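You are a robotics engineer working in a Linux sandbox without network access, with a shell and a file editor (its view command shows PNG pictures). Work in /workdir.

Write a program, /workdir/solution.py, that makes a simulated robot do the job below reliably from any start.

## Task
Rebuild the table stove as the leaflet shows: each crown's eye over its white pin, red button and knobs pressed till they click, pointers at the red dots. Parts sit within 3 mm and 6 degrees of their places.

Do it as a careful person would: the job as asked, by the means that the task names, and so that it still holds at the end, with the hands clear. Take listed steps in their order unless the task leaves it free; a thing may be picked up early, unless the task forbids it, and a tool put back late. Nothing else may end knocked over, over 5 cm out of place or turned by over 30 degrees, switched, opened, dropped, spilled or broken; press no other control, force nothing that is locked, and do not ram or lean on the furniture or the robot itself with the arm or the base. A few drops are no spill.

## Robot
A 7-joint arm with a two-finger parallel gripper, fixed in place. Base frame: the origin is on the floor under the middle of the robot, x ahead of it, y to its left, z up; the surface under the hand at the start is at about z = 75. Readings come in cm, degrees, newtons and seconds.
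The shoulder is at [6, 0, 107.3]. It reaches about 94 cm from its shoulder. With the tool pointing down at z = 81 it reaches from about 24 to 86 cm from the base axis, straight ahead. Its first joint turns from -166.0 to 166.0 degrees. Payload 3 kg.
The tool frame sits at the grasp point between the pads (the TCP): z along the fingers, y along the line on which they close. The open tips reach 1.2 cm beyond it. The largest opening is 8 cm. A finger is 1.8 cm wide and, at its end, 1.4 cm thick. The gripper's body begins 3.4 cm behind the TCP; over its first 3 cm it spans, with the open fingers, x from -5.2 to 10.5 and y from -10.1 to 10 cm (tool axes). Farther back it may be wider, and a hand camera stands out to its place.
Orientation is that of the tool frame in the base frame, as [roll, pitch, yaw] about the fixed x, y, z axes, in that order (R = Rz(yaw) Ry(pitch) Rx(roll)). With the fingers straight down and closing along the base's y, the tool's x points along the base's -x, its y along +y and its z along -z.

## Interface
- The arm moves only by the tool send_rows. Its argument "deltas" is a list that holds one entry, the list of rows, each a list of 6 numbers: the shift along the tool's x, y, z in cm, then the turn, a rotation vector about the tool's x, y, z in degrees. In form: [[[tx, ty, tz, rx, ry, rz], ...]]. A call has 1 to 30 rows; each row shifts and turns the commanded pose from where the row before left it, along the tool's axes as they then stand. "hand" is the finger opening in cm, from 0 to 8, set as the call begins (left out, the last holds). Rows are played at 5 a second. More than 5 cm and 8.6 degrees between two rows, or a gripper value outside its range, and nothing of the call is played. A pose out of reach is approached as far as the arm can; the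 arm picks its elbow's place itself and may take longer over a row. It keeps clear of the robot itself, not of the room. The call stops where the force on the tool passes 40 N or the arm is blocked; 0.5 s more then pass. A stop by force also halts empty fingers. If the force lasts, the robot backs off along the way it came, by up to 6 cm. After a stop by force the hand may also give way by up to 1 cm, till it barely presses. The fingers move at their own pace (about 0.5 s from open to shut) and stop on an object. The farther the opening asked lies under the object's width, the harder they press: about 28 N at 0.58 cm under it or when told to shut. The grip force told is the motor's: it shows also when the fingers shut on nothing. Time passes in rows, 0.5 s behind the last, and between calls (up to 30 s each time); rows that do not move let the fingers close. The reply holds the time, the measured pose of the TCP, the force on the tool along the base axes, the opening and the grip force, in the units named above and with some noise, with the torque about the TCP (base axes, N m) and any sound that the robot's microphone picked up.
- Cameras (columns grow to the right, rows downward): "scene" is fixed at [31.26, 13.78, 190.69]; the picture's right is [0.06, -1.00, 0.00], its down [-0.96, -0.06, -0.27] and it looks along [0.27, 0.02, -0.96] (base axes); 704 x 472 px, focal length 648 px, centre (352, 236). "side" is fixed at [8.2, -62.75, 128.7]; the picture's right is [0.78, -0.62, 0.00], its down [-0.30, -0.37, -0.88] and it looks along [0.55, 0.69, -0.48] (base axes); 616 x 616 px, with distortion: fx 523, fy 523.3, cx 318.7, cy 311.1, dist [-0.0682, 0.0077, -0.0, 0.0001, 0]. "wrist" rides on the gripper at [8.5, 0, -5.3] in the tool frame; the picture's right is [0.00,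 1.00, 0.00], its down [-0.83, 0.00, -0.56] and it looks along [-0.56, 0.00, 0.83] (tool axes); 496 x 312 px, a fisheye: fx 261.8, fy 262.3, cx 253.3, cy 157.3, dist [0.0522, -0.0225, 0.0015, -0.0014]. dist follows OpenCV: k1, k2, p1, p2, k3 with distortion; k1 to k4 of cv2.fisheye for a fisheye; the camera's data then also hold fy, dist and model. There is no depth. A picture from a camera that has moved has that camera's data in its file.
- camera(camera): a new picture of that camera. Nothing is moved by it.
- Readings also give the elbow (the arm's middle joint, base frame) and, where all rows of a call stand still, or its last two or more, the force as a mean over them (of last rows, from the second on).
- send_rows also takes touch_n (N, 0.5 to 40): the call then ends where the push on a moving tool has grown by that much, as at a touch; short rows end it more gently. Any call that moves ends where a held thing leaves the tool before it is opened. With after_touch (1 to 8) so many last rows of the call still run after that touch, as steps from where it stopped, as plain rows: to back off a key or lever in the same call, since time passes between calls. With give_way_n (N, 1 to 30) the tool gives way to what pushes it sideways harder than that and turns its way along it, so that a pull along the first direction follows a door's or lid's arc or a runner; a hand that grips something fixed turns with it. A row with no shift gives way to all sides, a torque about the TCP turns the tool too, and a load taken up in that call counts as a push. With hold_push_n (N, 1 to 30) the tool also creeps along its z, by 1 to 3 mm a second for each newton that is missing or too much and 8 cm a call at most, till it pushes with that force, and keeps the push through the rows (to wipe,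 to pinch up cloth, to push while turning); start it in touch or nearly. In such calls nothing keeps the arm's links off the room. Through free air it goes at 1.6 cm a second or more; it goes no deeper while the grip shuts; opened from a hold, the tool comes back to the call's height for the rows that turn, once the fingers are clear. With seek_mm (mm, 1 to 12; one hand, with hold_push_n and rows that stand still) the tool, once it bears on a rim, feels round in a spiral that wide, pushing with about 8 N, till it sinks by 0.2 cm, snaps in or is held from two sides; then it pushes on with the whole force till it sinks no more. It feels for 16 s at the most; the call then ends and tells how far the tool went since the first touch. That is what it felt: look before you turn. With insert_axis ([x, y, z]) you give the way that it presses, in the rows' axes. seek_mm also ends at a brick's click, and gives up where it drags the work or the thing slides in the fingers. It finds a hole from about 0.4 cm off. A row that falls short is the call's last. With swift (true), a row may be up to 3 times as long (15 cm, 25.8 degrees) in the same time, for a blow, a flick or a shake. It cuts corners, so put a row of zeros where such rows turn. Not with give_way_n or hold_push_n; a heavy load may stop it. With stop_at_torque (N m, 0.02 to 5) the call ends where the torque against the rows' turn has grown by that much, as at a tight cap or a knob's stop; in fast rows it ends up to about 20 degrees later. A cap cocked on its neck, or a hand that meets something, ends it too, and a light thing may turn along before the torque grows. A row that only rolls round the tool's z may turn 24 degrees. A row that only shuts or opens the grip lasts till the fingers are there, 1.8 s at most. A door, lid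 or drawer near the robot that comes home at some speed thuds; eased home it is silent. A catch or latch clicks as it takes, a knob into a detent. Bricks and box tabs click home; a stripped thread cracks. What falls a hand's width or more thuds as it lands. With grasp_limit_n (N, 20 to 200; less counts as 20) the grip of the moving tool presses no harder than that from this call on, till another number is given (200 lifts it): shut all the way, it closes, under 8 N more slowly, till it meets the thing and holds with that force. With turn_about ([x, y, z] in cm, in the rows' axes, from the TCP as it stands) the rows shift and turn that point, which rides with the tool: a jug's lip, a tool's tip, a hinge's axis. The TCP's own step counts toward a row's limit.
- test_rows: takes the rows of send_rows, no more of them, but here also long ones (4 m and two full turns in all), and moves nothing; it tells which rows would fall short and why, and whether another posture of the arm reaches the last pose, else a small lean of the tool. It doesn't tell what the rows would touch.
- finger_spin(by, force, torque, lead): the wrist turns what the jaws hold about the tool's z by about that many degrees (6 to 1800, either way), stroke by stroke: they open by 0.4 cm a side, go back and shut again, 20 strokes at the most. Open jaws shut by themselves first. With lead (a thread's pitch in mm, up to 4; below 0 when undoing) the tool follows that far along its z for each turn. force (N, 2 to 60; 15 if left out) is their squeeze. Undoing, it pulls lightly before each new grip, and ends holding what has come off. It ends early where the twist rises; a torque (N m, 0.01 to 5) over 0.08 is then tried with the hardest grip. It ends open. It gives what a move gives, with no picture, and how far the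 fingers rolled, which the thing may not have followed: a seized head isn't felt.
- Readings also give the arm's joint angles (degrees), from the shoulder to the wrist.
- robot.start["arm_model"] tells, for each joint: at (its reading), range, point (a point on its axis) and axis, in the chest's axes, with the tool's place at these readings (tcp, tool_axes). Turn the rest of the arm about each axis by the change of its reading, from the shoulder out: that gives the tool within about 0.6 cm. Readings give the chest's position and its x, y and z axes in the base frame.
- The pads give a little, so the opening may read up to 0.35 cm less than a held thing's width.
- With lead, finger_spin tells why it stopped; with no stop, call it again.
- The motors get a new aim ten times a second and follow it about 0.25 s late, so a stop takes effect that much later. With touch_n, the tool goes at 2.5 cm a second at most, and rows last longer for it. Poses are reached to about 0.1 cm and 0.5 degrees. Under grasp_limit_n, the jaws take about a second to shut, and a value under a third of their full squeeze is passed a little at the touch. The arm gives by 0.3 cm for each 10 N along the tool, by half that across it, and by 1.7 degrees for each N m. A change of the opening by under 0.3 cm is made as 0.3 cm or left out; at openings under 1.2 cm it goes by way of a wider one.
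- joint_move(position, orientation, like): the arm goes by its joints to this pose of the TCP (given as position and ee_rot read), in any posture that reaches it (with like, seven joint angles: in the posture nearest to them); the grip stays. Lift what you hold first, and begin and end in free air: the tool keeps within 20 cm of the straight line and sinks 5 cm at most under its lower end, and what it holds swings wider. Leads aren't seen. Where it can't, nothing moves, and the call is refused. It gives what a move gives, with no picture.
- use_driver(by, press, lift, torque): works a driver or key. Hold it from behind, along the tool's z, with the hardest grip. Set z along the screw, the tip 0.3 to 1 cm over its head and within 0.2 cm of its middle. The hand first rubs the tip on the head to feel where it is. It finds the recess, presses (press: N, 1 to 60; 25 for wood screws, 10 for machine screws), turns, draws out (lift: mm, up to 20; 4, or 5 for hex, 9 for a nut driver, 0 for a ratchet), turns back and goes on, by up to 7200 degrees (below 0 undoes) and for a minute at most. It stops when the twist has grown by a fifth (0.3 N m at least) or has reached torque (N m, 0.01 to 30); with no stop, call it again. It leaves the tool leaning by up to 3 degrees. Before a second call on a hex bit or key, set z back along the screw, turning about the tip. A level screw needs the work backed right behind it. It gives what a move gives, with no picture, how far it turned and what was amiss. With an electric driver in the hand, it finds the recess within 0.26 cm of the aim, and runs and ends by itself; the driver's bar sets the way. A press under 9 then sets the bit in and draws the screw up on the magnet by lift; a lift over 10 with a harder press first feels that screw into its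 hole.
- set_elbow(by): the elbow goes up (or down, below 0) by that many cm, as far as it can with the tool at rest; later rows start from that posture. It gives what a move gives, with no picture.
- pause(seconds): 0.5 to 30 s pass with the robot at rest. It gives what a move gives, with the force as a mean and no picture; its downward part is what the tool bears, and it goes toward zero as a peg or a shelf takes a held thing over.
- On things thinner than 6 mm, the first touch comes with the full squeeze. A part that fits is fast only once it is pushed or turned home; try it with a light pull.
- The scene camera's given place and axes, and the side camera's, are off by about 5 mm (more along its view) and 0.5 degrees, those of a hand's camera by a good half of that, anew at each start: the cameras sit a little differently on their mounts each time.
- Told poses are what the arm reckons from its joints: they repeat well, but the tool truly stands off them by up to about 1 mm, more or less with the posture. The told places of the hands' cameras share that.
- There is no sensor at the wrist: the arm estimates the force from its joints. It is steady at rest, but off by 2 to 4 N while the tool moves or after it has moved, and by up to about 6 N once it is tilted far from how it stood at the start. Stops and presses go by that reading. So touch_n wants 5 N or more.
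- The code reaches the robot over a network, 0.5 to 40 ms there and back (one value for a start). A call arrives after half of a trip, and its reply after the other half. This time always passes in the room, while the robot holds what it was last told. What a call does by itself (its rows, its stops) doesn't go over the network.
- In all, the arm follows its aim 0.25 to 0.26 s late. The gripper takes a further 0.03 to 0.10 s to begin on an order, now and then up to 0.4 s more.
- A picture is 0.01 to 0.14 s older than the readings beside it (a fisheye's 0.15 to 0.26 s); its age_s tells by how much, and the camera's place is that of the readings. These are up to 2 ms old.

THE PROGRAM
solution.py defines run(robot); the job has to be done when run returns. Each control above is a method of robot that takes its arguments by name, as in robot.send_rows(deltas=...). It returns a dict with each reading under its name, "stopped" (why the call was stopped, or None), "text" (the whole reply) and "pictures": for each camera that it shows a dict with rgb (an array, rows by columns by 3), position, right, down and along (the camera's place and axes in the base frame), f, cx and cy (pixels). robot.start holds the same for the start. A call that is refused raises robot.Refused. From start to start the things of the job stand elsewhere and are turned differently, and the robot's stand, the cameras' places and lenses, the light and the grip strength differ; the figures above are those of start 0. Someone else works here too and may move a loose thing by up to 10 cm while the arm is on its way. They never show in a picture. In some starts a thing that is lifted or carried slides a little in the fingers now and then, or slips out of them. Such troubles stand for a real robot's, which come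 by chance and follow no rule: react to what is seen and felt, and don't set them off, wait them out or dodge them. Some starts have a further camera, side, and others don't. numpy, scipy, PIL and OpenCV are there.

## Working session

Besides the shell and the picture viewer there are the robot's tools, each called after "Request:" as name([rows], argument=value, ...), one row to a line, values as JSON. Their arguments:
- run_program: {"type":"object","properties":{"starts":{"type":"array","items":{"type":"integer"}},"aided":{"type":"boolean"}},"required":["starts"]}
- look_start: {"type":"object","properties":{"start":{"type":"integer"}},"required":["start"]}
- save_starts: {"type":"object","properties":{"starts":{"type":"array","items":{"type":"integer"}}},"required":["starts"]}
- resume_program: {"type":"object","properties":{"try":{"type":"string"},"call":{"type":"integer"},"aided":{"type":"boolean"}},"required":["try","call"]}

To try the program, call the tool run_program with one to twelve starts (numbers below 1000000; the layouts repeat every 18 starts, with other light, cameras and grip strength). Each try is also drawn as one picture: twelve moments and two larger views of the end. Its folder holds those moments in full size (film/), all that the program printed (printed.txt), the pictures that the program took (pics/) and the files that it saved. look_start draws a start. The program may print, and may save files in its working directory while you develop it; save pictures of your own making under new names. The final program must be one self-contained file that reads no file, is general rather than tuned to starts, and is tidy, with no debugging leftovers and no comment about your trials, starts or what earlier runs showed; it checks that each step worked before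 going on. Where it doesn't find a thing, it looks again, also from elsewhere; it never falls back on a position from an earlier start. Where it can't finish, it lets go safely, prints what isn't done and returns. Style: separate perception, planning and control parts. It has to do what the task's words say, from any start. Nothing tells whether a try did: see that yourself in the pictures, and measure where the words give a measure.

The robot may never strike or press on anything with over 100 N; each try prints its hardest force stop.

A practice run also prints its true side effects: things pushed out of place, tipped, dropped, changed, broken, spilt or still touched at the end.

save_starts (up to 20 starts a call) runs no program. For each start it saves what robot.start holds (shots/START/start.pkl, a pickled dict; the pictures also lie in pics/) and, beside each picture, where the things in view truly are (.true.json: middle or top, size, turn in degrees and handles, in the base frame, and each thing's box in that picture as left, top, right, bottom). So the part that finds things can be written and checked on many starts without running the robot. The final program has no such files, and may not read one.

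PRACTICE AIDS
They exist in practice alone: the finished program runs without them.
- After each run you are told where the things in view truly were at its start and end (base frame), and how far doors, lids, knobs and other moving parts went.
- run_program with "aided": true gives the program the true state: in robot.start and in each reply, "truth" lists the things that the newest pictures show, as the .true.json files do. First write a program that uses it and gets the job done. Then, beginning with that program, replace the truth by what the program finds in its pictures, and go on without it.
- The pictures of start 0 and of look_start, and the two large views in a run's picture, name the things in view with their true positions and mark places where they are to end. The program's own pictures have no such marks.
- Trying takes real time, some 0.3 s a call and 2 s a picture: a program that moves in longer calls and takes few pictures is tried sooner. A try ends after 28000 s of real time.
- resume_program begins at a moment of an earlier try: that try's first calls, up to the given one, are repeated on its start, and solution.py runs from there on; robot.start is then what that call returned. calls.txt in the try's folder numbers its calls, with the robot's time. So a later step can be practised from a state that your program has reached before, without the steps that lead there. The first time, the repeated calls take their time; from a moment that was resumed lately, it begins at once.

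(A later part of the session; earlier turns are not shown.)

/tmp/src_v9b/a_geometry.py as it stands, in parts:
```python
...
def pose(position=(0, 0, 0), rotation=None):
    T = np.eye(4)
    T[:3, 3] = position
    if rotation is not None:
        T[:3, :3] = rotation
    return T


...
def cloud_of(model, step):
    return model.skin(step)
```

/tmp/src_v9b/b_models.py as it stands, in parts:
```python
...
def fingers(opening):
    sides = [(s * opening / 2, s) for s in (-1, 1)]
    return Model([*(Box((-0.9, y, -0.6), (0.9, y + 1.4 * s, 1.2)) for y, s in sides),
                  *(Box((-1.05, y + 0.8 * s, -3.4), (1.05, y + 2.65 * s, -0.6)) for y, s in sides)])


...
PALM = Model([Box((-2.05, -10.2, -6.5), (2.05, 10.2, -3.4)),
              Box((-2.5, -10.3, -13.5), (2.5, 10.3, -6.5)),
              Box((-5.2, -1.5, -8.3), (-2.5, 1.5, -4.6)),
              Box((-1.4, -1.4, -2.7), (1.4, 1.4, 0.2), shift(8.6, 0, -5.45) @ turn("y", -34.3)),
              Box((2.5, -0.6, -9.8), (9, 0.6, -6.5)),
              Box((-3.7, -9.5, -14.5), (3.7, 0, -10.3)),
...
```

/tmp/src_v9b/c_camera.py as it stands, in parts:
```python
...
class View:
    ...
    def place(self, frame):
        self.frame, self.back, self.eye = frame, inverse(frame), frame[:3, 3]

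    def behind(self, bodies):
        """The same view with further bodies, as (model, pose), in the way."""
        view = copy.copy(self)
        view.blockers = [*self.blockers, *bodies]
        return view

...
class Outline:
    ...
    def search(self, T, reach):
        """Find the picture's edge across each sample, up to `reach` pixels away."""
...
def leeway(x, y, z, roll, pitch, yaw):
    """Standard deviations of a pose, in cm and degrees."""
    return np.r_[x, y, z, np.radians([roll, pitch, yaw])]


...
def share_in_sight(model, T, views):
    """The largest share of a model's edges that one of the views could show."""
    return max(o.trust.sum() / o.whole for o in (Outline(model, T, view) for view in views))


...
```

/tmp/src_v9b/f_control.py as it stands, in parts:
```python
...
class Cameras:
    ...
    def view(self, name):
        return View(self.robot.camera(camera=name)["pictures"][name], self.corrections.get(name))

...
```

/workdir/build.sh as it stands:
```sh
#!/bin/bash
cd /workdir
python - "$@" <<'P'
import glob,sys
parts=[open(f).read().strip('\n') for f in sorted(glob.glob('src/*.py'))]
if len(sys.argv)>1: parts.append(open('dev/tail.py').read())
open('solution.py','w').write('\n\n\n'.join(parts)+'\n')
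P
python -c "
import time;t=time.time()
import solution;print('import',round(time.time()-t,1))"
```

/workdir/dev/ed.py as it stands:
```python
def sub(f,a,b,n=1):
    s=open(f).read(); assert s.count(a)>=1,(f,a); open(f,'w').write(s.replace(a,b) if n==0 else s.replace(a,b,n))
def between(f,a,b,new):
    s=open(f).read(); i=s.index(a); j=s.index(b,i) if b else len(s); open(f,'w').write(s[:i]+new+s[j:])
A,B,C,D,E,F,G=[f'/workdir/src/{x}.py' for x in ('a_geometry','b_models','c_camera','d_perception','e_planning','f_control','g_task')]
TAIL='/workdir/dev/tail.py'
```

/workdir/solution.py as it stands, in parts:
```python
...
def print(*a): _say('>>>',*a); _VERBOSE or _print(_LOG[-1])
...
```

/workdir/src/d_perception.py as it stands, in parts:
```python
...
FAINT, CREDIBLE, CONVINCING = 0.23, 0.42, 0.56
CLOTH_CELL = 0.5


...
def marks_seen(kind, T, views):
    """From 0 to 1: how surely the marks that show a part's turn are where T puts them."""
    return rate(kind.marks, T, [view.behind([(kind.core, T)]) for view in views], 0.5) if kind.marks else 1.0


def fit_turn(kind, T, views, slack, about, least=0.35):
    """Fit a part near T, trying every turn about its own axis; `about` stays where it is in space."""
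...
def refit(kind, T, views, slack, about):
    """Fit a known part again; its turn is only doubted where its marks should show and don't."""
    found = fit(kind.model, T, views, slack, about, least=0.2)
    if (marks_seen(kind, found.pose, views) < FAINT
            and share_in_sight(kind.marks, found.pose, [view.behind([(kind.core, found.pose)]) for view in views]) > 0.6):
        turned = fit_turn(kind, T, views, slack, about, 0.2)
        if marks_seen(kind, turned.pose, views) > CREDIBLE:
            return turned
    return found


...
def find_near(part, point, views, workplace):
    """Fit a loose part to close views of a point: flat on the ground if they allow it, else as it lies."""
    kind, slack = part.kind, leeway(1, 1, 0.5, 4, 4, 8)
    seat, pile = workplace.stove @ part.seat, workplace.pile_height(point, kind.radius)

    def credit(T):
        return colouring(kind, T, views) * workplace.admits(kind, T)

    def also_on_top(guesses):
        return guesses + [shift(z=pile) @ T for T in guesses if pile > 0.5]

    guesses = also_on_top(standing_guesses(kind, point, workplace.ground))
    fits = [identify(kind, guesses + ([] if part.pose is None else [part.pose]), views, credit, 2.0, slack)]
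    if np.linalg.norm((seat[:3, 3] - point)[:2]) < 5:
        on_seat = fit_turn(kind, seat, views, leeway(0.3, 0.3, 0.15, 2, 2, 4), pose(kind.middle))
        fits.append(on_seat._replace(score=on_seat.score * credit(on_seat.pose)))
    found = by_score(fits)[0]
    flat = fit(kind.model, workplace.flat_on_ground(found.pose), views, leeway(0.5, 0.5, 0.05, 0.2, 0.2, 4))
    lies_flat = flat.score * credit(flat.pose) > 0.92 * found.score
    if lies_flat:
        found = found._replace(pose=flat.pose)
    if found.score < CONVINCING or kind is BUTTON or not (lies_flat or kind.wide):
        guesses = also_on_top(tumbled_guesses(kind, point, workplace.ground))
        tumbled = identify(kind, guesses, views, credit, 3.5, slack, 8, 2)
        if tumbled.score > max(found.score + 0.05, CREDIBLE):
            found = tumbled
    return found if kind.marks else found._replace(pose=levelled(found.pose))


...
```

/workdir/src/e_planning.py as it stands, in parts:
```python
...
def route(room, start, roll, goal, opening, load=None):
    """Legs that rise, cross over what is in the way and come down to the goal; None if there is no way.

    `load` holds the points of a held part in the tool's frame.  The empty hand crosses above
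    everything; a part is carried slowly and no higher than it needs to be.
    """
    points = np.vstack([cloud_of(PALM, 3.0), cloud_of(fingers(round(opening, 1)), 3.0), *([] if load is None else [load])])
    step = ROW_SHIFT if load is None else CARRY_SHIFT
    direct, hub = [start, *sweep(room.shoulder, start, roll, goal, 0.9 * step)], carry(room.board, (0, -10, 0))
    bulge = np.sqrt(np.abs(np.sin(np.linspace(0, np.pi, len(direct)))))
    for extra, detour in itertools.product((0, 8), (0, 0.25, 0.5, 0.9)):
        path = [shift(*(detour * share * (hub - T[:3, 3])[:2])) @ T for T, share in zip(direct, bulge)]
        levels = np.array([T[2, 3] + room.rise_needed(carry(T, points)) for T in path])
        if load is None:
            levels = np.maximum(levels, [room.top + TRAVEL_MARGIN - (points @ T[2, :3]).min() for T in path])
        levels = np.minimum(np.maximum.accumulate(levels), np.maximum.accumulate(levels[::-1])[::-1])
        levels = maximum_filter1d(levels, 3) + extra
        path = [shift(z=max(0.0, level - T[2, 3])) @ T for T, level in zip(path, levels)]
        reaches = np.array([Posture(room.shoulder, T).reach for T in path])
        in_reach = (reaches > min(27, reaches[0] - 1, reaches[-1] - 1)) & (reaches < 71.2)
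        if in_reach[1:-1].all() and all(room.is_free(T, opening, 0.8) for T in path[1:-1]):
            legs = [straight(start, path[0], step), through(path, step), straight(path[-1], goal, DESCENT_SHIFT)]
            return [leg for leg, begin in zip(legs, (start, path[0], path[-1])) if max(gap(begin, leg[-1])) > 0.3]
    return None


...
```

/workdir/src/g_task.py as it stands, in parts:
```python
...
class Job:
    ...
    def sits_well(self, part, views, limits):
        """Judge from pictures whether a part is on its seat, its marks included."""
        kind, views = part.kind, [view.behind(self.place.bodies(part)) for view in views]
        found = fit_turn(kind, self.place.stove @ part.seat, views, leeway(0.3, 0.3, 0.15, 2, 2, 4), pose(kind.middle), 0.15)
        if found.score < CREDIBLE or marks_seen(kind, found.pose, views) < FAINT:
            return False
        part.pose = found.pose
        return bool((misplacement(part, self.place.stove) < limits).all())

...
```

```bash
cd /workdir; ./build.sh; awk 'length>120{print FILENAME":"FNR": "length}' src/*.py; python - <<'P'
import ast,re,collections
s=open('solution.py').read(); t=ast.parse(s)
names=collections.Counter(re.findall(r'[A-Za-z_]\w*',s))
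for n in ast.walk(t):
    if isinstance(n,(ast.FunctionDef,ast.ClassDef)) and names[n.name]<2: print('unused',n.name)
    if isinstance(n,ast.Name) and isinstance(n.ctx,ast.Store) and names[n.id]<2: print('unused var',n.id,n.lineno)
    if isinstance(n,ast.Attribute) and isinstance(n.ctx,ast.Store) and names[n.attr]<2: print('unused attr',n.attr)
    if isinstance(n,ast.alias) and names[(n.asname or n.name).split('.')[0]]<2: print('unused import',n.name)
    if isinstance(n,ast.FunctionDef):
        body=ast.unparse(ast.Module(n.body,[]))
        for a in n.args.args:
            if a.arg not in('self','_') and not re.search(r'\b'+a.arg+r'\b',body): print('unused arg',n.name,a.arg)
P
cat src/a_geometry.py src/c_camera.py
```

```text
import 1.1
src/d_perception.py:360: 122
src/e_planning.py:448: 123
src/g_task.py:386: 125
unused arg is_neutral g
unused arg is_red b
# ============================================================================
# Geometry: rigid poses and solids (lengths in cm, poses as 4 x 4 matrices)
# ============================================================================

UP = np.array([0.0, 0.0, 1.0])


def pose(position=(0, 0, 0), rotation=None):
    T = np.eye(4)
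    T[:3, 3] = position
    if rotation is not None:
        T[:3, :3] = rotation
    return T


def shift(x=0.0, y=0.0, z=0.0):
    return pose((x, y, z))


def turn(axis, degrees):
    """Rotation about the coordinate axis "x", "y" or "z"."""
    c, s = math.cos(math.radians(degrees)), math.sin(math.radians(degrees))
    i, j = {"x": (1, 2), "y": (2, 0), "z": (0, 1)}[axis]
    T = np.eye(4)
    T[i, i], T[i, j], T[j, i], T[j, j] = c, -s, s, c
    return T


def twist(vector):
    """Pose from a shift and a rotation vector in radians."""
    return pose(vector[:3], Rotation.from_rotvec(vector[3:]).as_matrix())


def untwist(T):
    return np.r_[T[:3, 3], Rotation.from_matrix(T[:3, :3]).as_rotvec()]


def rigid(T):
    """The pose without the rounding errors that long products gather."""
    return twist(untwist(T))


def inverse(T):
    return pose(-T[:3, :3].T @ T[:3, 3], T[:3, :3].T)


def carry(T, points):
    return np.asarray(points) @ T[:3, :3].T + T[:3, 3]


def unit(v):
    return v / (np.linalg.norm(v, axis=-1, keepdims=True) + 1e-12)


def gap(A, B):
    """Distance (cm) and angle (degrees) between two poses."""
    d = untwist(inverse(A) @ B)
    return np.linalg.norm(d[:3]), math.degrees(np.linalg.norm(d[3:]))


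def angle_between(a, b):
    return math.degrees(math.acos(np.clip(unit(a) @ unit(b), -1, 1)))


def lean_of(T):
    return angle_between(T[:3, 2], UP)


def yaw_of(T):
    return math.degrees(math.atan2(T[1, 0] - T[0, 1], T[0, 0] + T[1, 1]))


def wrap(degrees, period=360.0):
    return (degrees + period / 2) % period - period / 2


def blend(A, B, share):
    return A @ twist(untwist(inverse(A) @ B) * share)


def spread(length, step):
    """Evenly spaced shares of an interval, about one step apart."""
    n = max(1, int(length / step + 0.6))
    return (np.arange(n) + 0.5) / n


class Solid:
    """A piece of a model, placed by `frame`.

    `tone` tells whether its outline is darker (-1) or lighter (+1) than what
    lies behind it (0: either); `trust` weighs its edges in a fit.  `edges`
    gives rows of point, tangent, outward direction and an outline flag.
    """

    def __init__(self, frame, tone, trust):
        self.frame = np.eye(4) if frame is None else frame
        self.back = inverse(self.frame)
        self.tone, self.trust = tone, trust

    def moved(self, T):
        solid = copy.copy(self)
        solid.frame, solid.back = T @ self.frame, inverse(T @ self.frame)
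        return solid


class Lathe(Solid):
    """A turned solid; its (radius, height) profile runs counter-clockwise."""

    def __init__(self, profile, frame=None, tone=0, trust=1.0, creases=()):
        super().__init__(frame, tone, trust)
        self.start = np.array(profile, float)
        self.run = np.roll(self.start, -1, axis=0) - self.start
        self.normal = unit(self.run[:, ::-1] * [1, -1])
        self.creases = creases
        low, high = self.start[:, 1].min(), self.start[:, 1].max()
        self.middle = np.array([0, 0, (low + high) / 2])
        self.bound = math.hypot(self.start[:, 0].max(), (high - low) / 2)

    def edges(self, eye, step):
        rows = []
        for k, (r, z) in enumerate(self.start):
            if r > 0:
                rows.append(self._rim(k, r, z, eye, step))
            if abs(self.run[k, 1]) > 1e-6 and r + self.run[k, 0] / 2 > 0:
                rows.append(self._limbs(k, eye, step))
        return np.vstack(rows)

    def _rim(self, k, r, z, eye, step):
        a = 2 * np.pi * spread(max(2 * np.pi * r, 10 * step), step)
        radial = np.c_[np.cos(a), np.sin(a), 0 * a]
        point = radial * r + UP * z
        n0, n1 = (radial * n[0] + UP * n[1] for n in (self.normal[k - 1], self.normal[k]))
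        front0, front1 = (np.sum(n * (eye - point), axis=1) > 0 for n in (n0, n1))
        outline = front0 != front1
        keep = outline | (front0 & front1 & (k in self.creases))
        along = np.c_[-radial[:, 1], radial[:, 0], 0 * a]
        return np.c_[point, along, unit(n0 + n1), outline][keep]

    def _limbs(self, k, eye, step):
        (r, z), (nr, nz) = self.start[k], self.normal[k]
        cosine = (nr * r + nz * (z - eye[2])) / (nr * math.hypot(*eye[:2]) + 1e-9)
        length = np.linalg.norm(self.run[k])
        if abs(cosine) >= 1 or nr < 0 or length < step / 2:
            return np.empty((0, 10))
        rows, share = [], spread(length, step)[:, None]
        for side in (-1, 1):
            a = math.atan2(eye[1], eye[0]) + side * math.acos(cosine)
            radial = np.array([math.cos(a), math.sin(a), 0])
            run = radial * self.run[k, 0] + UP * self.run[k, 1]
            rest = np.r_[unit(run), radial * nr + UP * nz, 1]
            rows.append(np.c_[radial * r + UP * z + share * run, np.tile(rest, (len(share), 1))])
        return np.vstack(rows)

    def hides(self, points, eye):
        """Which points the solid hides from the eye."""
        p, d = points[:, :, None], (eye - points)[:, :, None]
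        (r0, z0), (dr, dz) = self.start.T, self.run.T
        dz = np.where(np.abs(dz) < 1e-4, 1e-4, dz)
        a, b = r0 + dr / dz * (p[:, 2] - z0), dr / dz * d[:, 2]
        qa = d[:, 0] ** 2 + d[:, 1] ** 2 - b * b
        qb = p[:, 0] * d[:, 0] + p[:, 1] * d[:, 1] - a * b
        square = qb * qb - qa * (p[:, 0] ** 2 + p[:, 1] ** 2 - a * a)
        root = np.sqrt(np.maximum(square, 0))
        hit = np.zeros(len(points), bool)
        for sign in (-1, 1):
            t = (sign * root - qb) / (qa + 1e-12)
            share = (p[:, 2] + t * d[:, 2] - z0) / dz
            hit |= ((square > 0) & (t > 0) & (t < 1) & (share >= 0) & (share <= 1)).any(axis=1)
        return hit

    def distance(self, points):
        """Signed distance of points from the surface."""
        q = np.c_[np.hypot(points[:, 0], points[:, 1]), points[:, 2]][:, None] - self.start
        share = np.clip((q * self.run).sum(2) / (self.run ** 2).sum(1), 0, 1)
        far = np.linalg.norm(q - share[:, :, None] * self.run, axis=2)
        far[:, self.start[:, 0] + self.run[:, 0] / 2 <= 0] = np.inf
        rise = q[:, :, 1] / np.where(self.run[:, 1] == 0, 1e-12, self.run[:, 1])
        crossings = ((rise >= 0) & (rise < 1) & (q[:, :, 0] < rise * self.run[:, 0])).sum(1)
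        return far.min(1) * np.where(crossings % 2, -1, 1)

    def skin(self, step):
        """Points spread over the surface."""
        rows = []
        for start, run in zip(self.start, self.run):
            count = math.ceil(np.linalg.norm(run) / step)
            for r, z in start + np.arange(count)[:, None] / count * run:
                a = 2 * np.pi * spread(2 * np.pi * r + step, step)
                rows.append(np.c_[r * np.cos(a), r * np.sin(a), z + 0 * a])
        return np.vstack(rows)


class Box(Solid):
    """A box between two corners of its frame."""

    def __init__(self, low, high, frame=None, tone=0, trust=1.0, creases=False):
        super().__init__(frame, tone, trust)
        self.middle = (np.array(high, float) + low) / 2
        self.half = np.abs(np.array(high, float) - low) / 2
        self.bound = np.linalg.norm(self.half)
        self.creases = creases

    def edges(self, eye, step):
        rows, axes = [np.empty((0, 10))], np.eye(3)
        for k, si, sj in itertools.product(range(3), (-1, 1), (-1, 1)):
            i, j = (k + 1) % 3, (k + 2) % 3
            out = si * axes[i] + sj * axes[j]
            centre = self.middle + out * self.half
            front_i, front_j = si * (eye - centre)[i] > 0, sj * (eye - centre)[j] > 0
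            outline = front_i != front_j
            if (outline or (front_i and self.creases)) and self.half[k] > step / 4:
                offset = (2 * spread(2 * self.half[k], step) - 1)[:, None] * self.half[k]
                rest = np.r_[axes[k], unit(out), outline]
                rows.append(np.c_[centre + offset * axes[k], np.tile(rest, (len(offset), 1))])
        return np.vstack(rows)

    def hides(self, points, eye):
        d = eye - points
        d[np.abs(d) < 1e-9] = 1e-9
        t0, t1 = (self.middle - self.half - points) / d, (self.middle + self.half - points) / d
        enter, leave = np.minimum(t0, t1).max(1), np.maximum(t0, t1).min(1)
        return (enter < leave) & (leave > 0) & (enter < 1)

    def distance(self, points):
        q = np.abs(points - self.middle) - self.half

    def skin(self, step):
        ticks = [np.linspace(-1, 1, math.ceil(2 * h / step) + 1) for h in self.half]
        grid = np.stack(np.meshgrid(*ticks), -1).reshape(-1, 3)
        return self.middle + grid[np.abs(grid).max(1) > 0.999] * self.half


def disc(radius, low, high, **look):
    return Lathe([(0, low), (radius, low), (radius, high), (0, high)], **look)


def tube(inner, outer, low, high, **look):
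    return Lathe([(inner, low), (outer, low), (outer, high), (inner, high)], **look)


class Model:
    """Solids that move as one."""

    def __init__(self, solids):
        self.solids = solids
        self.centres = np.array([carry(s.frame, s.middle) for s in solids])
        self.bounds = np.array([s.bound for s in solids])
        self.bound = (np.linalg.norm(self.centres, axis=1) + self.bounds).max()

    def edges(self, eye, step):
        """Edge samples facing the eye: point, tangent, outward, tone, trust."""
        rows = []
        for s in self.solids:
            if s.trust > 0:
                e, R = s.edges(carry(s.back, eye), step), s.frame[:3, :3]
                rows.append(np.c_[carry(s.frame, e[:, :3]), e[:, 3:6] @ R.T, e[:, 6:9] @ R.T,
                                  e[:, 9] * s.tone, s.trust * (0.5 + 0.5 * e[:, 9])])
        return np.vstack(rows)

    def hides(self, points, eye):
        hidden = np.zeros(len(points), bool)
        rays, offsets = unit(points - eye), self.centres - eye
        aside = (offsets ** 2).sum(1) - (rays @ offsets.T) ** 2
        for s, near in zip(self.solids, (aside < self.bounds ** 2).T):
            near = near & ~hidden
            if near.any():
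                hidden[near] = s.hides(carry(s.back, points[near]), carry(s.back, eye))
        return hidden

    def distance(self, points, limit):
        """Distance of each point from the model, up to a limit."""
        least = np.full(len(points), float(limit))
        for s, centre in zip(self.solids, self.centres):
            near = ((points - centre) ** 2).sum(1) < (s.bound + limit) ** 2
            if near.any():
                least[near] = np.minimum(least[near], s.distance(carry(s.back, points[near])))
        return least

    def skin(self, step):
        return np.vstack([carry(s.frame, s.skin(step)) for s in self.solids])


@functools.cache
def cloud_of(model, step):
    return model.skin(step)
# ============================================================================
# Perception: pictures, and fitting a model's edges to them
# ============================================================================

GAMMA = 2.2
EDGE_NOISE = 0.6
FINE = (5, 3.5, 2.5, 2, 1.5)  # pixels within which edges are sought, round by round
COARSE, SWEEPING = (6, 5, 4, 3, 2, 1.5), (14, 10, 7, *FINE)
GREY_AND_HUES = np.array([[1 / 3, 0.6, 0.35], [1 / 3, 0.0, -0.7], [1 / 3, -0.6, 0.35]], np.float32)


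class View:
    """A picture, the camera that took it, and what is known to block it."""

    def __init__(self, picture, correction=None):
        self.rgb = np.asarray(picture["rgb"], np.float32)
        self.told = pose(picture["position"],
                         Rotation.from_matrix(np.column_stack(
                             [picture["right"], picture["down"], picture["along"]])).as_matrix())
        self.place(self.told if correction is None else self.told @ correction)
        self.focal = np.array([picture["f"], picture.get("fy", picture["f"])])
        self.centre = np.array([picture["cx"], picture["cy"]]) - 0.5
        self.fisheye = picture.get("model") == "fisheye"
        dist = np.r_[picture.get("dist", []), np.zeros(5)]
        self.radial = dist[:4] if self.fisheye else np.r_[dist[[0, 1, 4]], 0]
        self.blockers, self.fields = [], {}
        self.signal = cv2.GaussianBlur((self.rgb / 255) ** GAMMA, (0, 0), 0.7) @ GREY_AND_HUES
        grey = cv2.GaussianBlur(self.rgb.mean(2), (0, 0), 0.7)
        self.grain = float(np.median(np.abs(np.diff(grey, axis=1)))) + 0.15

    def place(self, frame):
        self.frame, self.back, self.eye = frame, inverse(frame), frame[:3, 3]

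    def behind(self, bodies):
        """The same view with further bodies, as (model, pose), in the way."""
        view = copy.copy(self)
        view.blockers = [*self.blockers, *bodies]
        return view

    def distortion(self, radius):
        s, k = radius * radius, self.radial
        return 1 + s * (k[0] + s * (k[1] + s * (k[2] + s * k[3])))

    def project(self, points):
        p = carry(self.back, points)
        aside = np.hypot(p[..., 0], p[..., 1]) + 1e-9
        angle = np.arctan2(aside, p[..., 2])
        radius = np.minimum(angle, 1.5) if self.fisheye else np.tan(np.minimum(angle, 0.96))
        return p[..., :2] * (radius * self.distortion(radius) / aside)[..., None] * self.focal + self.centre

    def at_level(self, pixels, level):
        """The points at a height that the pixels show."""
        offset = (np.asarray(pixels) - self.centre) / self.focal
        radius = seen = np.linalg.norm(offset, axis=-1, keepdims=True)
        for _ in range(6):
            radius = seen / self.distortion(radius)
        angle = radius if self.fisheye else np.arctan(radius)
        rays = np.concatenate([unit(offset) * np.sin(angle), np.cos(angle)], axis=-1) @ self.frame[:3, :3].T
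        return self.eye + rays * (level - self.eye[2]) / np.minimum(rays[..., 2:], -0.05)

    def contains(self, pixels, margin=4):
        size = np.array(self.rgb.shape[1::-1])
        return ((pixels > margin) & (pixels < size - 1 - margin)).all(axis=-1)

    def pick(self, image, points):
        """The values of an image, as large as the picture, where the points appear."""
        columns, rows = np.round(self.project(points)).astype(int).T
        return image[rows, columns]

    def sees(self, points):
        seen = self.contains(self.project(points))
        for model, T in self.blockers:
            if seen.any():
                back = inverse(T)
                seen[seen] = ~model.hides(carry(back, points[seen]), carry(back, self.eye))
        return seen

    def pixel_size(self, point):
        return np.linalg.norm(point - self.eye) / self.focal[0]

    def brush(self, size):
        """A round kernel that is about `size` cm wide on the table in the middle of the picture."""
        width = 2 * max(1, round(size / 2 / self.pixel_size(self.at_level(self.centre, TABLE_LEVEL)))) + 1
        return cv2.getStructuringElement(cv2.MORPH_ELLIPSE, (width, width))

    def field(self, stride):
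        """Edge directions at every stride-th pixel, as complex numbers of doubled angle."""
        if stride not in self.fields:
            image = cv2.GaussianBlur(self.rgb, (0, 0), 0.6 * stride)[::stride, ::stride] @ GREY_AND_HUES
            gx, gy = (cv2.Sobel(image, cv2.CV_32F, dx, 1 - dx) / 8 for dx in (1, 0))
            z = ((gx + 1j * gy) ** 2).sum(2)
            z /= np.abs(z) + (2.0 + self.grain / stride) ** 2
            self.fields[stride] = cv2.GaussianBlur(z.real, (0, 0), 0.6) + 1j * cv2.GaussianBlur(z.imag, (0, 0), 0.6)
        return self.fields[stride]


def sample(image, pixels):
    pixels = np.asarray(pixels, np.float32)
    return cv2.remap(image, pixels, None, cv2.INTER_CUBIC, borderMode=cv2.BORDER_REPLICATE)


class Outline:
    """The edges that a model at pose T shows in a view."""

    def __init__(self, model, T, view, spacing=2.5):
        eye = carry(inverse(T), view.eye)
        e = model.edges(eye, spacing * view.pixel_size(T[:3, 3]))
        lifted = e[:, :3] + 0.02 * e[:, 6:9] + 0.03 * unit(eye - e[:, :3])
        seen = ~model.hides(lifted, eye)
        self.whole = max(1.0, e[seen, 10].sum())
        seen[seen] = view.sees(carry(T, lifted[seen]))
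        self.view, e = view, e[seen]
        self.points, self.tone, self.trust = e[:, :3], e[:, 9], e[:, 10]
        pixels = self.pixels(T)
        along, out = (view.project(carry(T, self.points + 0.01 * e[:, k:k + 3])) - pixels for k in (3, 6))
        self.normal = unit(along[:, ::-1] * [1, -1])
        self.normal *= np.where((self.normal * out).sum(1) < 0, -1, 1)[:, None]
        self.merit, self.target = np.zeros(len(e)), pixels
        self.links = [(np.linalg.norm(pixels[k:] - pixels[:-k], axis=1) < (k + 0.6) * spacing)
                      & ((self.normal[k:] * self.normal[:-k]).sum(1) > 0.96) for k in (1, 2)]

    def pool(self, values):
        """Average each sample's values with those of its neighbours along the edge."""
        total, count = values.copy(), np.ones(len(values))
        for k, linked in enumerate(self.links, 1):
            total[k:][linked] += values[:-k][linked]
            total[:-k][linked] += values[k:][linked]
            count[k:] += linked
            count[:-k] += linked
        return total / count[:, None, None], count[:, None]

    def pixels(self, T):
        return self.view.project(carry(T, self.points))

    def search(self, T, reach):
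        """Find the picture's edge across each sample, up to `reach` pixels away."""
        if len(self.points) == 0:
            return self
        offsets = np.arange(-reach - 1.5, reach + 1.51, 0.5)
        pixels, along = self.pixels(T), self.normal[:, ::-1] * [1, -1]
        line = pixels[:, None] + offsets[:, None] * self.normal[:, None]
        left, mid, right = (sample(self.view.signal, line + s * along[:, None]) for s in (-1, 0, 1))
        (profile, count), (across, _) = self.pool((left + mid + right) / 3), self.pool(left - right)
        slope = profile[:, 2:] - profile[:, :-2]
        size = np.linalg.norm(slope, axis=2)
        skew = np.linalg.norm(across, axis=2)[:, 1:-1] / 2
        level = np.maximum(profile[:, 1:-1, 0], 0.002)
        grey = 255 * level ** (1 / GAMMA)
        contrast = size * grey / (GAMMA * level) / (2 * self.view.grain / np.sqrt(count) + 0.012 * grey)
        merit = contrast ** 2 / (1 + contrast ** 2) * size ** 2 / (size ** 2 + 4 * skew ** 2 + 1e-6)
        merit *= np.where(slope[:, :, 0] * self.tone[:, None] > 0.3 * size, 0.15, 1.0)
        before, at, after = size[:, :-2], size[:, 1:-1], size[:, 2:]
        merit = merit[:, 1:-1] * ((at >= before) & (at > after))
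        where = offsets[2:-2] + 0.25 * (before - after) / np.minimum(before - 2 * at + after, -1e-6)
        best = np.argmax(merit * contrast[:, 1:-1] ** 0.3 * np.exp(-(offsets[2:-2] / reach) ** 2), axis=1)
        rows = np.arange(len(best))
        self.merit = merit[rows, best]
        self.target = pixels + np.where(self.merit > 0, where[rows, best], 0)[:, None] * self.normal
        return self

    def misses(self, T):
        return ((self.target - self.pixels(T)) * self.normal).sum(1)

    def slopes(self, T, about):
        """Change of each sample's place across its edge with a twist in the model's frame `about`."""
        pixels = self.pixels(T)
        by_shift = np.column_stack([
            ((self.view.project(carry(T, self.points + 0.01 * axis)) - pixels) * self.normal).sum(1)
            for axis in about[:3, :3].T]) / 0.01
        return np.c_[by_shift, np.cross(carry(inverse(about), self.points), by_shift)]

    def weights(self, misses, reach):
        return self.trust * self.merit / (1 + (misses / max(0.6 * reach, 0.8)) ** 2) ** 2 / EDGE_NOISE ** 2

    def agreement(self, T):
        return (self.trust * self.merit * np.exp(-(self.misses(T) / 1.0) ** 2)).sum()


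class Fit(NamedTuple):
    pose: np.ndarray
    score: float


def by_score(fits):
    return sorted(fits, key=lambda f: -f.score)


def leeway(x, y, z, roll, pitch, yaw):
    """Standard deviations of a pose, in cm and degrees."""
    return np.r_[x, y, z, np.radians([roll, pitch, yaw])]


def rate(model, T, views, least=0.35):
    """Share of the model's visible edges that the pictures confirm."""
    outlines = [Outline(model, T, view).search(T, 1.5) for view in views]
    seen = max(sum(o.trust.sum() for o in outlines), least * min(o.whole for o in outlines))
    return sum(o.agreement(T) for o in outlines) / seen


def share_in_sight(model, T, views):
    """The largest share of a model's edges that one of the views could show."""
    return max(o.trust.sum() / o.whole for o in (Outline(model, T, view) for view in views))


def fit(model, guess, views, slack, about=np.eye(4), reaches=FINE, least=0.35):
    """Move the model, within `slack` of the guess, till its edges lie on those of the pictures."""
    guess, about = rigid(guess), rigid(about)
    T, back = guess, inverse(about)
    for reach in reaches:
        outlines = [Outline(model, T, view).search(T, reach) for view in views]
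        slopes = np.vstack([o.slopes(T, about) for o in outlines])
        for _ in range(2):
            misses = [o.misses(T) for o in outlines]
            weighted = slopes.T * np.concatenate([o.weights(m, reach) for o, m in zip(outlines, misses)])
            strain = untwist(back @ inverse(guess) @ T @ about) / slack ** 2
            pull = weighted @ np.concatenate(misses) - strain
            T = T @ about @ twist(np.linalg.solve(weighted @ slopes + np.diag(slack ** -2.0), pull)) @ back
    return Fit(T, rate(model, T, views, least))


def match(model, T, view, span, stride=1, peaks=1):
    """Slide the model's outline up to `span` cm over the picture; list the best places."""
    outline = Outline(model, T, view, 2.5 * stride)
    if len(outline.points) == 0:
        return [Fit(T, 0.0)]
    reach = math.ceil(span / view.pixel_size(T[:3, 3]) / stride)
    windows = sliding_window_view(np.pad(view.field(stride), reach + 1), (2 * reach + 1,) * 2)
    columns, rows = np.round(outline.pixels(T) / stride).astype(int).T + 1
    weights = outline.trust * (outline.normal @ [1, -1j]) ** 2 / max(outline.trust.sum(), 0.6 * outline.whole)
    scores = np.tensordot(weights.astype(np.complex64), windows[rows, columns], 1).real.copy()
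    rows, columns = np.nonzero(scores >= cv2.dilate(scores, np.ones((9, 9))))
    best = np.argsort(-scores[rows, columns])[:peaks]
    places = view.at_level(view.project(T[:3, 3]) + (np.c_[columns, rows][best] - reach) * stride, T[2, 3])
    return [Fit(pose(place, T[:3, :3]), float(score)) for place, score in zip(places, scores[rows, columns][best])]


def triangulate(matches, views):
    """The point nearest to each view's line of sight to its match."""
    normal, pull = np.zeros((3, 3)), np.zeros(3)
    for (T, score), view in zip(matches, views):
        ray = unit(T[:3, 3] - view.eye)
        across = (np.eye(3) - np.outer(ray, ray) + 0.05 * np.outer(UP, UP)) * max(score, 0.01) ** 2
        normal, pull = normal + across, pull + across @ T[:3, 3]
    return np.linalg.solve(normal, pull)


def best_fits(model, guesses, views, span, slack, stride=1, keep=4, **options):
    """Match each guess, fit the most promising ones and return them, the best first."""
    matched = []
    for guess in guesses:
        matches = [match(model, guess, view, span, stride)[0] for view in views]
        matched.append(Fit(pose(triangulate(matches, views), guess[:3, :3]), sum(m.score for m in matches)))
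    return by_score(fit(model, T, views, slack, **options) for T, _ in by_score(matched)[:keep])
```

```bash
cd /workdir; cat > /tmp/e.py <<'P'
exec(open('/workdir/dev/ed.py').read())
sub(D,'''    if (marks_seen(kind, found.pose, views) < FAINT
            and share_in_sight(kind.marks, found.pose, [view.behind([(kind.core, found.pose)]) for view in views]) > 0.6):
''','''    masked = [view.behind([(kind.core, found.pose)]) for view in views]
    if marks_seen(kind, found.pose, views) < FAINT and share_in_sight(kind.marks, found.pose, masked) > 0.6:
''')
sub(E,'''    points = np.vstack([cloud_of(PALM, 3.0), cloud_of(fingers(round(opening, 1)), 3.0), *([] if load is None else [load])])
''','''    hand = [cloud_of(PALM, 3.0), cloud_of(fingers(round(opening, 1)), 3.0)]
    points = np.vstack(hand if load is None else [*hand, load])
''')
sub(G,'''        found = fit_turn(kind, self.place.stove @ part.seat, views, leeway(0.3, 0.3, 0.15, 2, 2, 4), pose(kind.middle), 0.15)
''','''        found = fit_turn(kind, self.place.stove @ part.seat, views, ON_SEAT, pose(kind.middle), 0.15)
''')
sub(D,"fit_turn(kind, seat, views, leeway(0.3, 0.3, 0.15, 2, 2, 4), pose(kind.middle))","fit_turn(kind, seat, views, ON_SEAT, pose(kind.middle))")
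sub(D,"CLOTH_CELL = 0.5\n","ON_SEAT = leeway(0.3, 0.3, 0.15, 2, 2, 4)\nCLOTH_CELL = 0.5\n")
P
python /tmp/e.py; awk 'length>120{print FILENAME":"FNR": "length}' src/*.py; ./build.sh dev; rm -rf /tmp/src_v10; cp -r src /tmp/src_v10; df -h /workdir | tail -1
```

```text
import 0.9
/dev/vda        252G  5.6G   76G   7% /
```

Request:
run_program(starts=[108,109,110,111,112,113,114,115,116])

```text
start 108: the program ran to its end; ended at 793 s after 492 calls; force stops 0; side effects: none; picture: runs/063_start108/film.png
truly, at the start (base frame, cm): cream table stove middle [58.4, 20.5, 79.4], turned 176.0 degrees; steel drip ring middle [56.5, 56.0, 76.9], turned -90.0 degrees; large brass crown middle [77.4, 44.4, 77.2], turned -115.0 degrees; large black burner lid middle [68.2, 44.6, 76.9], turned -90.0 degrees; round pan support middle [73.5, 56.2, 78.5], turned -100.0 degrees; steel drip ring middle [47.6, -18.1, 76.7], turned -56.0 degrees; small brass crown middle [79.1, -5.6, 77.2], turned -124.0 degrees; small black burner lid middle [64.7, 0.9, 76.9], turned -163.0 degrees; round pan support middle [68.8, -22.4, 78.0], turned 57.0 degrees; black stove knob middle [60.5, 44.6, 77.4], turned -60.0 degrees; black stove knob middle [54.5, -4.4, 77.4], turned 69.0 degrees; red spark button middle [44.2, -4.5, 75.9], turned -118.0 degrees; grey stove board middle [65.7, 21.0, 75.6], turned -90.0 degrees
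truly, at the end (base frame, cm): cream table stove middle [58.4, 20.5, 79.4], turned 176.0 degrees; steel drip ring middle [66.8, 17.4, 82.2], turned 43.0 degrees; large brass crown middle [66.8, 16.9, 83.0], turned 176.0 degrees; large black burner lid middle [66.9, 17.4, 84.1], turned -16.0 degrees; round pan support middle [49.3, 18.7, 83.1], turned -4.0 degrees; steel drip ring middle [49.3, 18.8, 81.5], turned -88.0 degrees; small brass crown middle [49.3, 18.3, 82.3], turned 176.0 degrees; small black burner lid middle [49.3, 18.9, 83.4], turned -11.0 degrees; round pan support middle [66.8, 17.4, 83.8], turned -94.0 degrees; black stove knob middle [67.8, 29.1, 82.7], turned 176.0 degrees; black stove knob middle [50.2, 30.5, 82.0], turned 176.0 degrees; red spark button middle [59.0, 29.8, 82.0], turned -39.0 degrees
#190 t341 >>> The large lid: it is no longer where it was.
#492 t793 >>> The stove is rebuilt.

start 109: the program ran to its end; ended at 1000 s after 617 calls; force stops 0; side effects: none; picture: runs/063_start109/film.png
truly, at the start (base frame, cm): cream table stove middle [62.7, 21.0, 80.0], turned -90.0 degrees; steel drip ring middle [56.5, 56.0, 76.9], turned -90.0 degrees; large brass crown middle [77.4, 44.4, 77.2], turned -115.0 degrees; large black burner lid middle [68.2, 44.6, 76.9], turned -90.0 degrees; round pan support middle [73.5, 56.2, 78.5], turned -100.0 degrees; steel drip ring middle [54.5, -20.1, 76.9], turned 172.0 degrees; small brass crown middle [77.4, -2.3, 77.2], turned -65.0 degrees; small black burner lid middle [68.2, -2.6, 76.9], turned -90.0 degrees; round pan support middle [78.3, -17.0, 78.0], turned 7.0 degrees; black stove knob middle [60.5, 44.6, 77.4], turned -60.0 degrees; black stove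 knob middle [58.4, -10.0, 77.4], turned 101.0 degrees; red spark button middle [55.4, -5.6, 77.1], turned -168.0 degrees; grey stove board middle [65.7, 21.0, 75.6], turned -90.0 degrees
truly, at the end (base frame, cm): cream table stove middle [62.7, 21.0, 80.0], turned -90.0 degrees; steel drip ring middle [65.0, 29.9, 82.4], turned -162.0 degrees; large brass crown middle [65.7, 29.8, 83.2], turned -90.0 degrees; large black burner lid middle [65.1, 29.9, 84.3], turned -9.0 degrees; round pan support middle [65.1, 29.9, 84.0], turned 0.0 degrees; steel drip ring middle [65.1, 12.2, 82.4], turned 157.0 degrees; small brass crown middle [65.7, 12.2, 83.2], turned -91.0 degrees; small black burner lid middle [65.2, 12.2, 84.3], turned 13.0 degrees; round pan support middle [65.0, 12.3, 84.0], turned 0.0 degrees; black stove knob middle [53.4, 29.8, 83.0], turned -90.0 degrees; black stove knob middle [53.4, 12.2, 83.0], turned -90.0 degrees; red spark button middle [53.4, 21.0, 82.6], turned -114.0 degrees
#617 t1000 >>> The stove is rebuilt.

start 110: the program ran to its end; ended at 1138 s after 711 calls; force stops 0; side effects: none; picture: runs/063_start110/film.png
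truly, at the start (base frame, cm): cream table stove middle [67.7, 16.0, 80.0], turned -90.0 degrees; steel drip ring middle [61.5, 51.0, 76.9], turned -90.0 degrees; large brass crown middle [82.4, 39.4, 77.2], turned -115.0 degrees; large black burner lid middle [73.2, 39.6, 76.9], turned -90.0 degrees; round pan support middle [78.5, 51.2, 78.5], turned -100.0 degrees; steel drip ring middle [52.6, -18.4, 76.7], turned 143.0 degrees; small brass crown middle [81.7, -9.8, 77.2], turned 61.0 degrees; small black burner lid middle [73.2, -7.6, 76.9], turned -90.0 degrees; round pan support middle [83.8, -24.5, 78.0], turned 14.0 degrees; black stove knob middle [65.5, 39.6, 77.4], turned -60.0 degrees; black stove knob middle [65.5, -7.6, 77.4], turned -120.0 degrees; red spark button middle [63.9, -12.5, 77.1], turned 161.0 degrees
truly, at the end (base frame, cm): cream table stove middle [67.7, 16.0, 80.0], turned -90.0 degrees; steel drip ring middle [70.0, 24.9, 82.4], turned -179.0 degrees; large brass crown middle [70.7, 24.9, 83.2], turned -90.0 degrees; large black burner lid middle [70.1, 24.8, 84.3], turned -13.0 degrees; round pan support middle [70.1, 24.8, 84.0], turned 0.0 degrees; steel drip ring middle [70.1, 7.3, 82.4], turned 98.0 degrees; small brass crown middle [70.7, 7.2, 83.2], turned -90.0 degrees; small black burner lid middle [70.3, 7.1, 84.3], turned -59.0 degrees; round pan support middle [70.2, 7.3, 84.0], turned 90.0 degrees; black stove knob middle [58.4, 24.8, 83.0], turned -90.0 degrees; black stove knob middle [58.4, 7.2, 83.0], turned -91.0 degrees; red spark button middle [58.4, 16.0, 82.6], turned 47.0 degrees
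#37 t86 >>> The left drip ring: it is no longer where it was.
#711 t1138 >>> The stove is rebuilt.

start 111: the program ran to its end; ended at 713 s after 485 calls; force stops 0; side effects: none; picture: runs/063_start111/film.png
truly, at the start (base frame, cm): cream table stove middle [43.6, 52.1, 80.0], turned -45.0 degrees; steel drip ring middle [14.5, 72.5, 76.9], turned -45.0 degrees; large brass crown middle [37.5, 79.0, 77.2], turned -70.0 degrees; large black burner lid middle [30.8, 72.7, 76.9], turned -45.0 degrees; round pan support middle [26.4, 84.6, 78.5], turned -55.0 degrees; steel drip ring middle [64.6, 22.0, 76.9], turned -48.0 degrees; small brass crown middle [70.5, 46.0, 77.2], turned -20.0 degrees; small black burner lid middle [64.2, 39.3, 76.9], turned -45.0 degrees; round pan support middle [76.2, 34.9, 78.5], turned -35.0 degrees; black stove knob middle [20.8, 60.0, 77.4], turned -1.0 degrees; black stove knob middle [58.8, 33.9, 77.4], turned -75.0 degrees; red spark button middle [52.8, 20.6, 75.9], turned -23.0 degrees
truly, at the end (base frame, cm): cream table stove middle [43.6, 52.1, 80.0], turned -45.0 degrees; steel drip ring middle [39.1, 60.0, 82.4], turned -114.0 degrees; large brass crown middle [39.5, 60.4, 83.2], turned -45.0 degrees; large black burner lid middle [39.1, 60.0, 84.3], turned -92.0 degrees; round pan support middle [39.1, 60.1, 84.0], turned 45.0 degrees; steel drip ring middle [51.6, 47.6, 82.4], turned -12.0 degrees; small brass crown middle [51.9, 48.0, 83.2], turned -45.0 degrees; small black burner lid middle [51.4, 47.6, 84.3], turned 178.0 degrees; round pan support middle [51.5, 47.6, 84.0], turned 135.0 degrees; black stove knob middle [30.8, 51.8, 83.0], turned -45.0 degrees; black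 stove knob middle [43.3, 39.3, 83.0], turned -48.0 degrees; red spark button middle [37.1, 45.5, 82.6], turned -32.0 degrees
#292 t442 >>> The right pan support: it slipped out of the fingers.
#485 t712 >>> The stove is rebuilt.

start 112: the program ran to its end; ended at 706 s after 476 calls; force stops 0; side effects: none; picture: runs/063_start112/film.png
truly, at the start (base frame, cm): cream table stove middle [63.5, 20.9, 79.4], turned 0.0 degrees; steel drip ring middle [61.5, 51.0, 76.9], turned -90.0 degrees; large brass crown middle [82.4, 39.4, 77.2], turned -115.0 degrees; large black burner lid middle [73.2, 39.6, 76.9], turned -90.0 degrees; round pan support middle [78.5, 51.2, 78.5], turned -100.0 degrees; steel drip ring middle [55.9, -26.2, 76.6], turned -34.0 degrees; small brass crown middle [82.4, -7.4, 77.2], turned -65.0 degrees; small black burner lid middle [73.2, -7.6, 76.9], turned -90.0 degrees; round pan support middle [73.7, -25.3, 78.0], turned 176.0 degrees; black stove knob middle [65.5, 39.6, 77.4], turned -60.0 degrees; black stove knob middle [61.5, -14.4, 77.4], turned -144.0 degrees; red spark button middle [53.2, -13.8, 75.9], turned 92.0 degrees
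truly, at the end (base frame, cm): cream table stove middle [63.5, 20.9, 79.4], turned 0.0 degrees; steel drip ring middle [72.2, 23.4, 82.2], turned -170.0 degrees; large brass crown middle [54.5, 23.8, 82.3], turned 0.0 degrees; large black burner lid middle [54.5, 23.3, 83.4], turned -170.0 degrees; round pan support middle [72.1, 23.4, 83.8], turned -180.0 degrees; steel drip ring middle [54.7, 23.3, 81.5], turned 92.0 degrees; small brass crown middle [72.1, 23.8, 83.0], turned 0.0 degrees; small black burner lid middle [72.1, 23.3, 84.1], turned 73.0 degrees; round pan support middle [54.5, 23.3, 83.1], turned -180.0 degrees; black stove knob middle [72.2, 11.6, 82.7], turned 1.0 degrees; black stove knob middle [54.6, 11.6, 82.0], turned 0.0 degrees; red spark button middle [63.4, 11.6, 82.0], turned 176.0 degrees
#181 t280 >>> The large lid: it slipped out of the fingers.
#476 t706 >>> The stove is rebuilt.

start 113: the program ran to its end; ended at 727 s after 497 calls; force stops 0; side effects: none; picture: runs/063_start113/film.png
truly, at the start (base frame, cm): cream table stove middle [62.7, 21.0, 80.0], turned -90.0 degrees; steel drip ring middle [56.5, 56.0, 76.9], turned -90.0 degrees; large brass crown middle [77.4, 44.4, 77.2], turned -115.0 degrees; large black burner lid middle [68.2, 44.6, 76.9], turned -90.0 degrees; round pan support middle [73.5, 56.2, 78.5], turned -100.0 degrees; steel drip ring middle [55.1, -23.9, 76.6], turned 118.0 degrees; small brass crown middle [77.4, -2.4, 77.2], turned -65.0 degrees; small black burner lid middle [68.2, -2.6, 76.9], turned -90.0 degrees; round pan support middle [75.5, -17.8, 78.5], turned -60.0 degrees; black stove knob middle [60.5, 44.6, 77.4], turned -60.0 degrees; black stove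 knob middle [56.3, -8.7, 77.4], turned 156.0 degrees; red spark button middle [45.3, -8.3, 75.9], turned -177.0 degrees; grey stove board middle [65.7, 21.0, 75.6], turned -90.0 degrees
truly, at the end (base frame, cm): cream table stove middle [62.7, 21.0, 80.0], turned -90.0 degrees; steel drip ring middle [65.2, 29.7, 82.4], turned -152.0 degrees; large brass crown middle [65.7, 29.8, 83.2], turned -90.0 degrees; large black burner lid middle [65.1, 29.8, 84.3], turned 172.0 degrees; round pan support middle [65.1, 29.8, 84.0], turned 0.0 degrees; steel drip ring middle [65.2, 12.2, 82.4], turned -4.0 degrees; small brass crown middle [65.6, 12.2, 83.2], turned -91.0 degrees; small black burner lid middle [65.0, 12.3, 84.3], turned 169.0 degrees; round pan support middle [65.1, 12.1, 84.0], turned -180.0 degrees; black stove knob middle [53.4, 29.8, 83.0], turned -90.0 degrees; black stove knob middle [53.4, 12.2, 83.0], turned -90.0 degrees; red spark button middle [53.4, 21.0, 82.6], turned -161.0 degrees
#181 t285 >>> The large lid: it slipped out of the fingers.
#497 t727 >>> The stove is rebuilt.

start 114: the program ran to its end; ended at 719 s after 476 calls; force stops 0; side effects: none; picture: runs/063_start114/film.png
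truly, at the start (base frame, cm): cream table stove middle [57.5, 10.8, 80.0], turned 92.0 degrees; steel drip ring middle [56.5, 46.0, 76.9], turned -90.0 degrees; large brass crown middle [77.4, 34.4, 77.2], turned -115.0 degrees; large black burner lid middle [68.2, 34.6, 76.9], turned -90.0 degrees; round pan support middle [73.5, 46.2, 78.5], turned -100.0 degrees; steel drip ring middle [54.1, -29.1, 76.9], turned -57.0 degrees; small brass crown middle [78.5, -15.2, 77.2], turned -2.0 degrees; small black burner lid middle [68.2, -12.6, 76.9], turned -90.0 degrees; round pan support middle [74.5, -28.9, 78.0], turned 169.0 degrees; black stove knob middle [60.5, 34.6, 77.4], turned -60.0 degrees; black stove knob middle [60.6, -14.9, 77.4], turned -31.0 degrees; red spark button middle [44.0, -15.3, 75.9], turned 120.0 degrees
truly, at the end (base frame, cm): cream table stove middle [57.5, 10.8, 80.0], turned 92.0 degrees; steel drip ring middle [54.8, 19.5, 82.4], turned 175.0 degrees; large brass crown middle [54.8, 1.9, 83.2], turned 91.0 degrees; large black burner lid middle [55.4, 1.9, 84.3], turned -94.0 degrees; round pan support middle [54.8, 19.5, 84.0], turned 2.0 degrees; steel drip ring middle [55.4, 1.9, 82.4], turned -5.0 degrees; small brass crown middle [54.3, 19.5, 83.2], turned 91.0 degrees; small black burner lid middle [54.8, 19.4, 84.3], turned 32.0 degrees; round pan support middle [55.4, 1.9, 84.0], turned 1.0 degrees; black stove knob middle [66.5, 19.8, 83.0], turned 92.0 degrees; black stove knob middle [67.1, 2.3, 83.0], turned 91.0 degrees; red spark button middle [66.8, 11.1, 82.6], turned 51.0 degrees
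#476 t719 >>> The stove is rebuilt.

start 115: the program ran to its end; ended at 1387 s after 811 calls; force stops 0; side effects: none; picture: runs/063_start115/film.png
truly, at the start (base frame, cm): cream table stove middle [55.6, 9.8, 79.5], turned -93.0 degrees; steel drip ring middle [56.5, 46.0, 76.9], turned -90.0 degrees; large brass crown middle [77.4, 34.4, 77.2], turned -115.0 degrees; large black burner lid middle [68.2, 34.6, 76.9], turned -90.0 degrees; round pan support middle [79.6, 50.6, 78.0], turned -122.0 degrees; steel drip ring middle [56.9, -25.7, 76.9], turned 89.0 degrees; small brass crown middle [77.4, -12.4, 77.2], turned -65.0 degrees; small black burner lid middle [68.2, -12.6, 76.9], turned -90.0 degrees; round pan support middle [75.3, -28.6, 78.0], turned -81.0 degrees; black stove knob middle [60.5, 34.6, 77.4], turned -60.0 degrees; black stove knob middle [49.7, -12.6, 77.4], turned 176.0 degrees; red spark button middle [47.5, -20.3, 75.9], turned 180.0 degrees
truly, at the end (base frame, cm): cream table stove middle [55.5, 9.8, 79.5], turned -93.0 degrees; steel drip ring middle [58.2, 18.5, 82.1], turned -174.0 degrees; large brass crown middle [58.6, 18.5, 83.0], turned -93.0 degrees; large black burner lid middle [58.0, 18.5, 84.0], turned 180.0 degrees; round pan support middle [57.3, 0.9, 83.7], turned 177.0 degrees; steel drip ring middle [57.4, 1.0, 82.1], turned -177.0 degrees; small brass crown middle [57.9, 0.8, 83.0], turned -93.0 degrees; small black burner lid middle [57.3, 0.9, 84.0], turned -78.0 degrees; round pan support middle [58.0, 18.5, 83.7], turned 87.0 degrees; black stove knob middle [46.5, 19.0, 81.9], turned -93.0 degrees; black stove knob middle [45.7, 1.4, 81.9], turned -92.0 degrees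; red spark button middle [46.1, 10.2, 81.5], turned 176.0 degrees
#173 t282 >>> The large lid: it is no longer where it was.
#473 t823 >>> The left pan support: it slipped out of the fingers.
#811 t1387 >>> The stove is rebuilt.

start 116: the program ran to its end; ended at 727 s after 493 calls; force stops 0; side effects: none; picture: runs/063_start116/film.png
truly, at the start (base frame, cm): cream table stove middle [67.7, 16.0, 80.0], turned -90.0 degrees; steel drip ring middle [61.5, 51.0, 76.9], turned -90.0 degrees; large brass crown middle [82.4, 39.4, 77.2], turned -115.0 degrees; large black burner lid middle [73.2, 39.6, 76.9], turned -90.0 degrees; round pan support middle [78.5, 51.2, 78.5], turned -100.0 degrees; steel drip ring middle [61.5, -19.0, 76.9], turned -90.0 degrees; small brass crown middle [81.2, -12.1, 77.2], turned -117.0 degrees; small black burner lid middle [73.2, -7.6, 76.9], turned -90.0 degrees; round pan support middle [81.1, -28.0, 78.0], turned -71.0 degrees; black stove knob middle [65.5, 39.6, 77.4], turned -60.0 degrees; black stove knob middle [65.5, -7.6, 77.4], turned -120.0 degrees; red spark button middle [53.0, -17.9, 75.9], turned -24.0 degrees; grey stove board middle [70.7, 16.0, 75.6], turned -90.0 degrees
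truly, at the end (base frame, cm): cream table stove middle [67.7, 16.0, 80.0], turned -90.0 degrees; steel drip ring middle [70.1, 24.9, 82.4], turned -170.0 degrees; large brass crown middle [70.6, 24.9, 83.2], turned -90.0 degrees; large black burner lid middle [70.1, 24.8, 84.3], turned -139.0 degrees; round pan support middle [70.1, 24.8, 84.0], turned 0.0 degrees; steel drip ring middle [70.1, 7.2, 82.4], turned -92.0 degrees; small brass crown middle [70.7, 7.2, 83.2], turned -90.0 degrees; small black burner lid middle [70.2, 7.2, 84.3], turned -26.0 degrees; round pan support middle [70.1, 7.2, 84.0], turned 90.0 degrees; black stove knob middle [58.4, 24.8, 83.0], turned -90.0 degrees; black stove knob middle [58.4, 7.2, 83.0], turned -90.0 degrees; red spark button middle [58.4, 16.0, 82.6], turned -19.0 degrees
#493 t727 >>> The stove is rebuilt.
```

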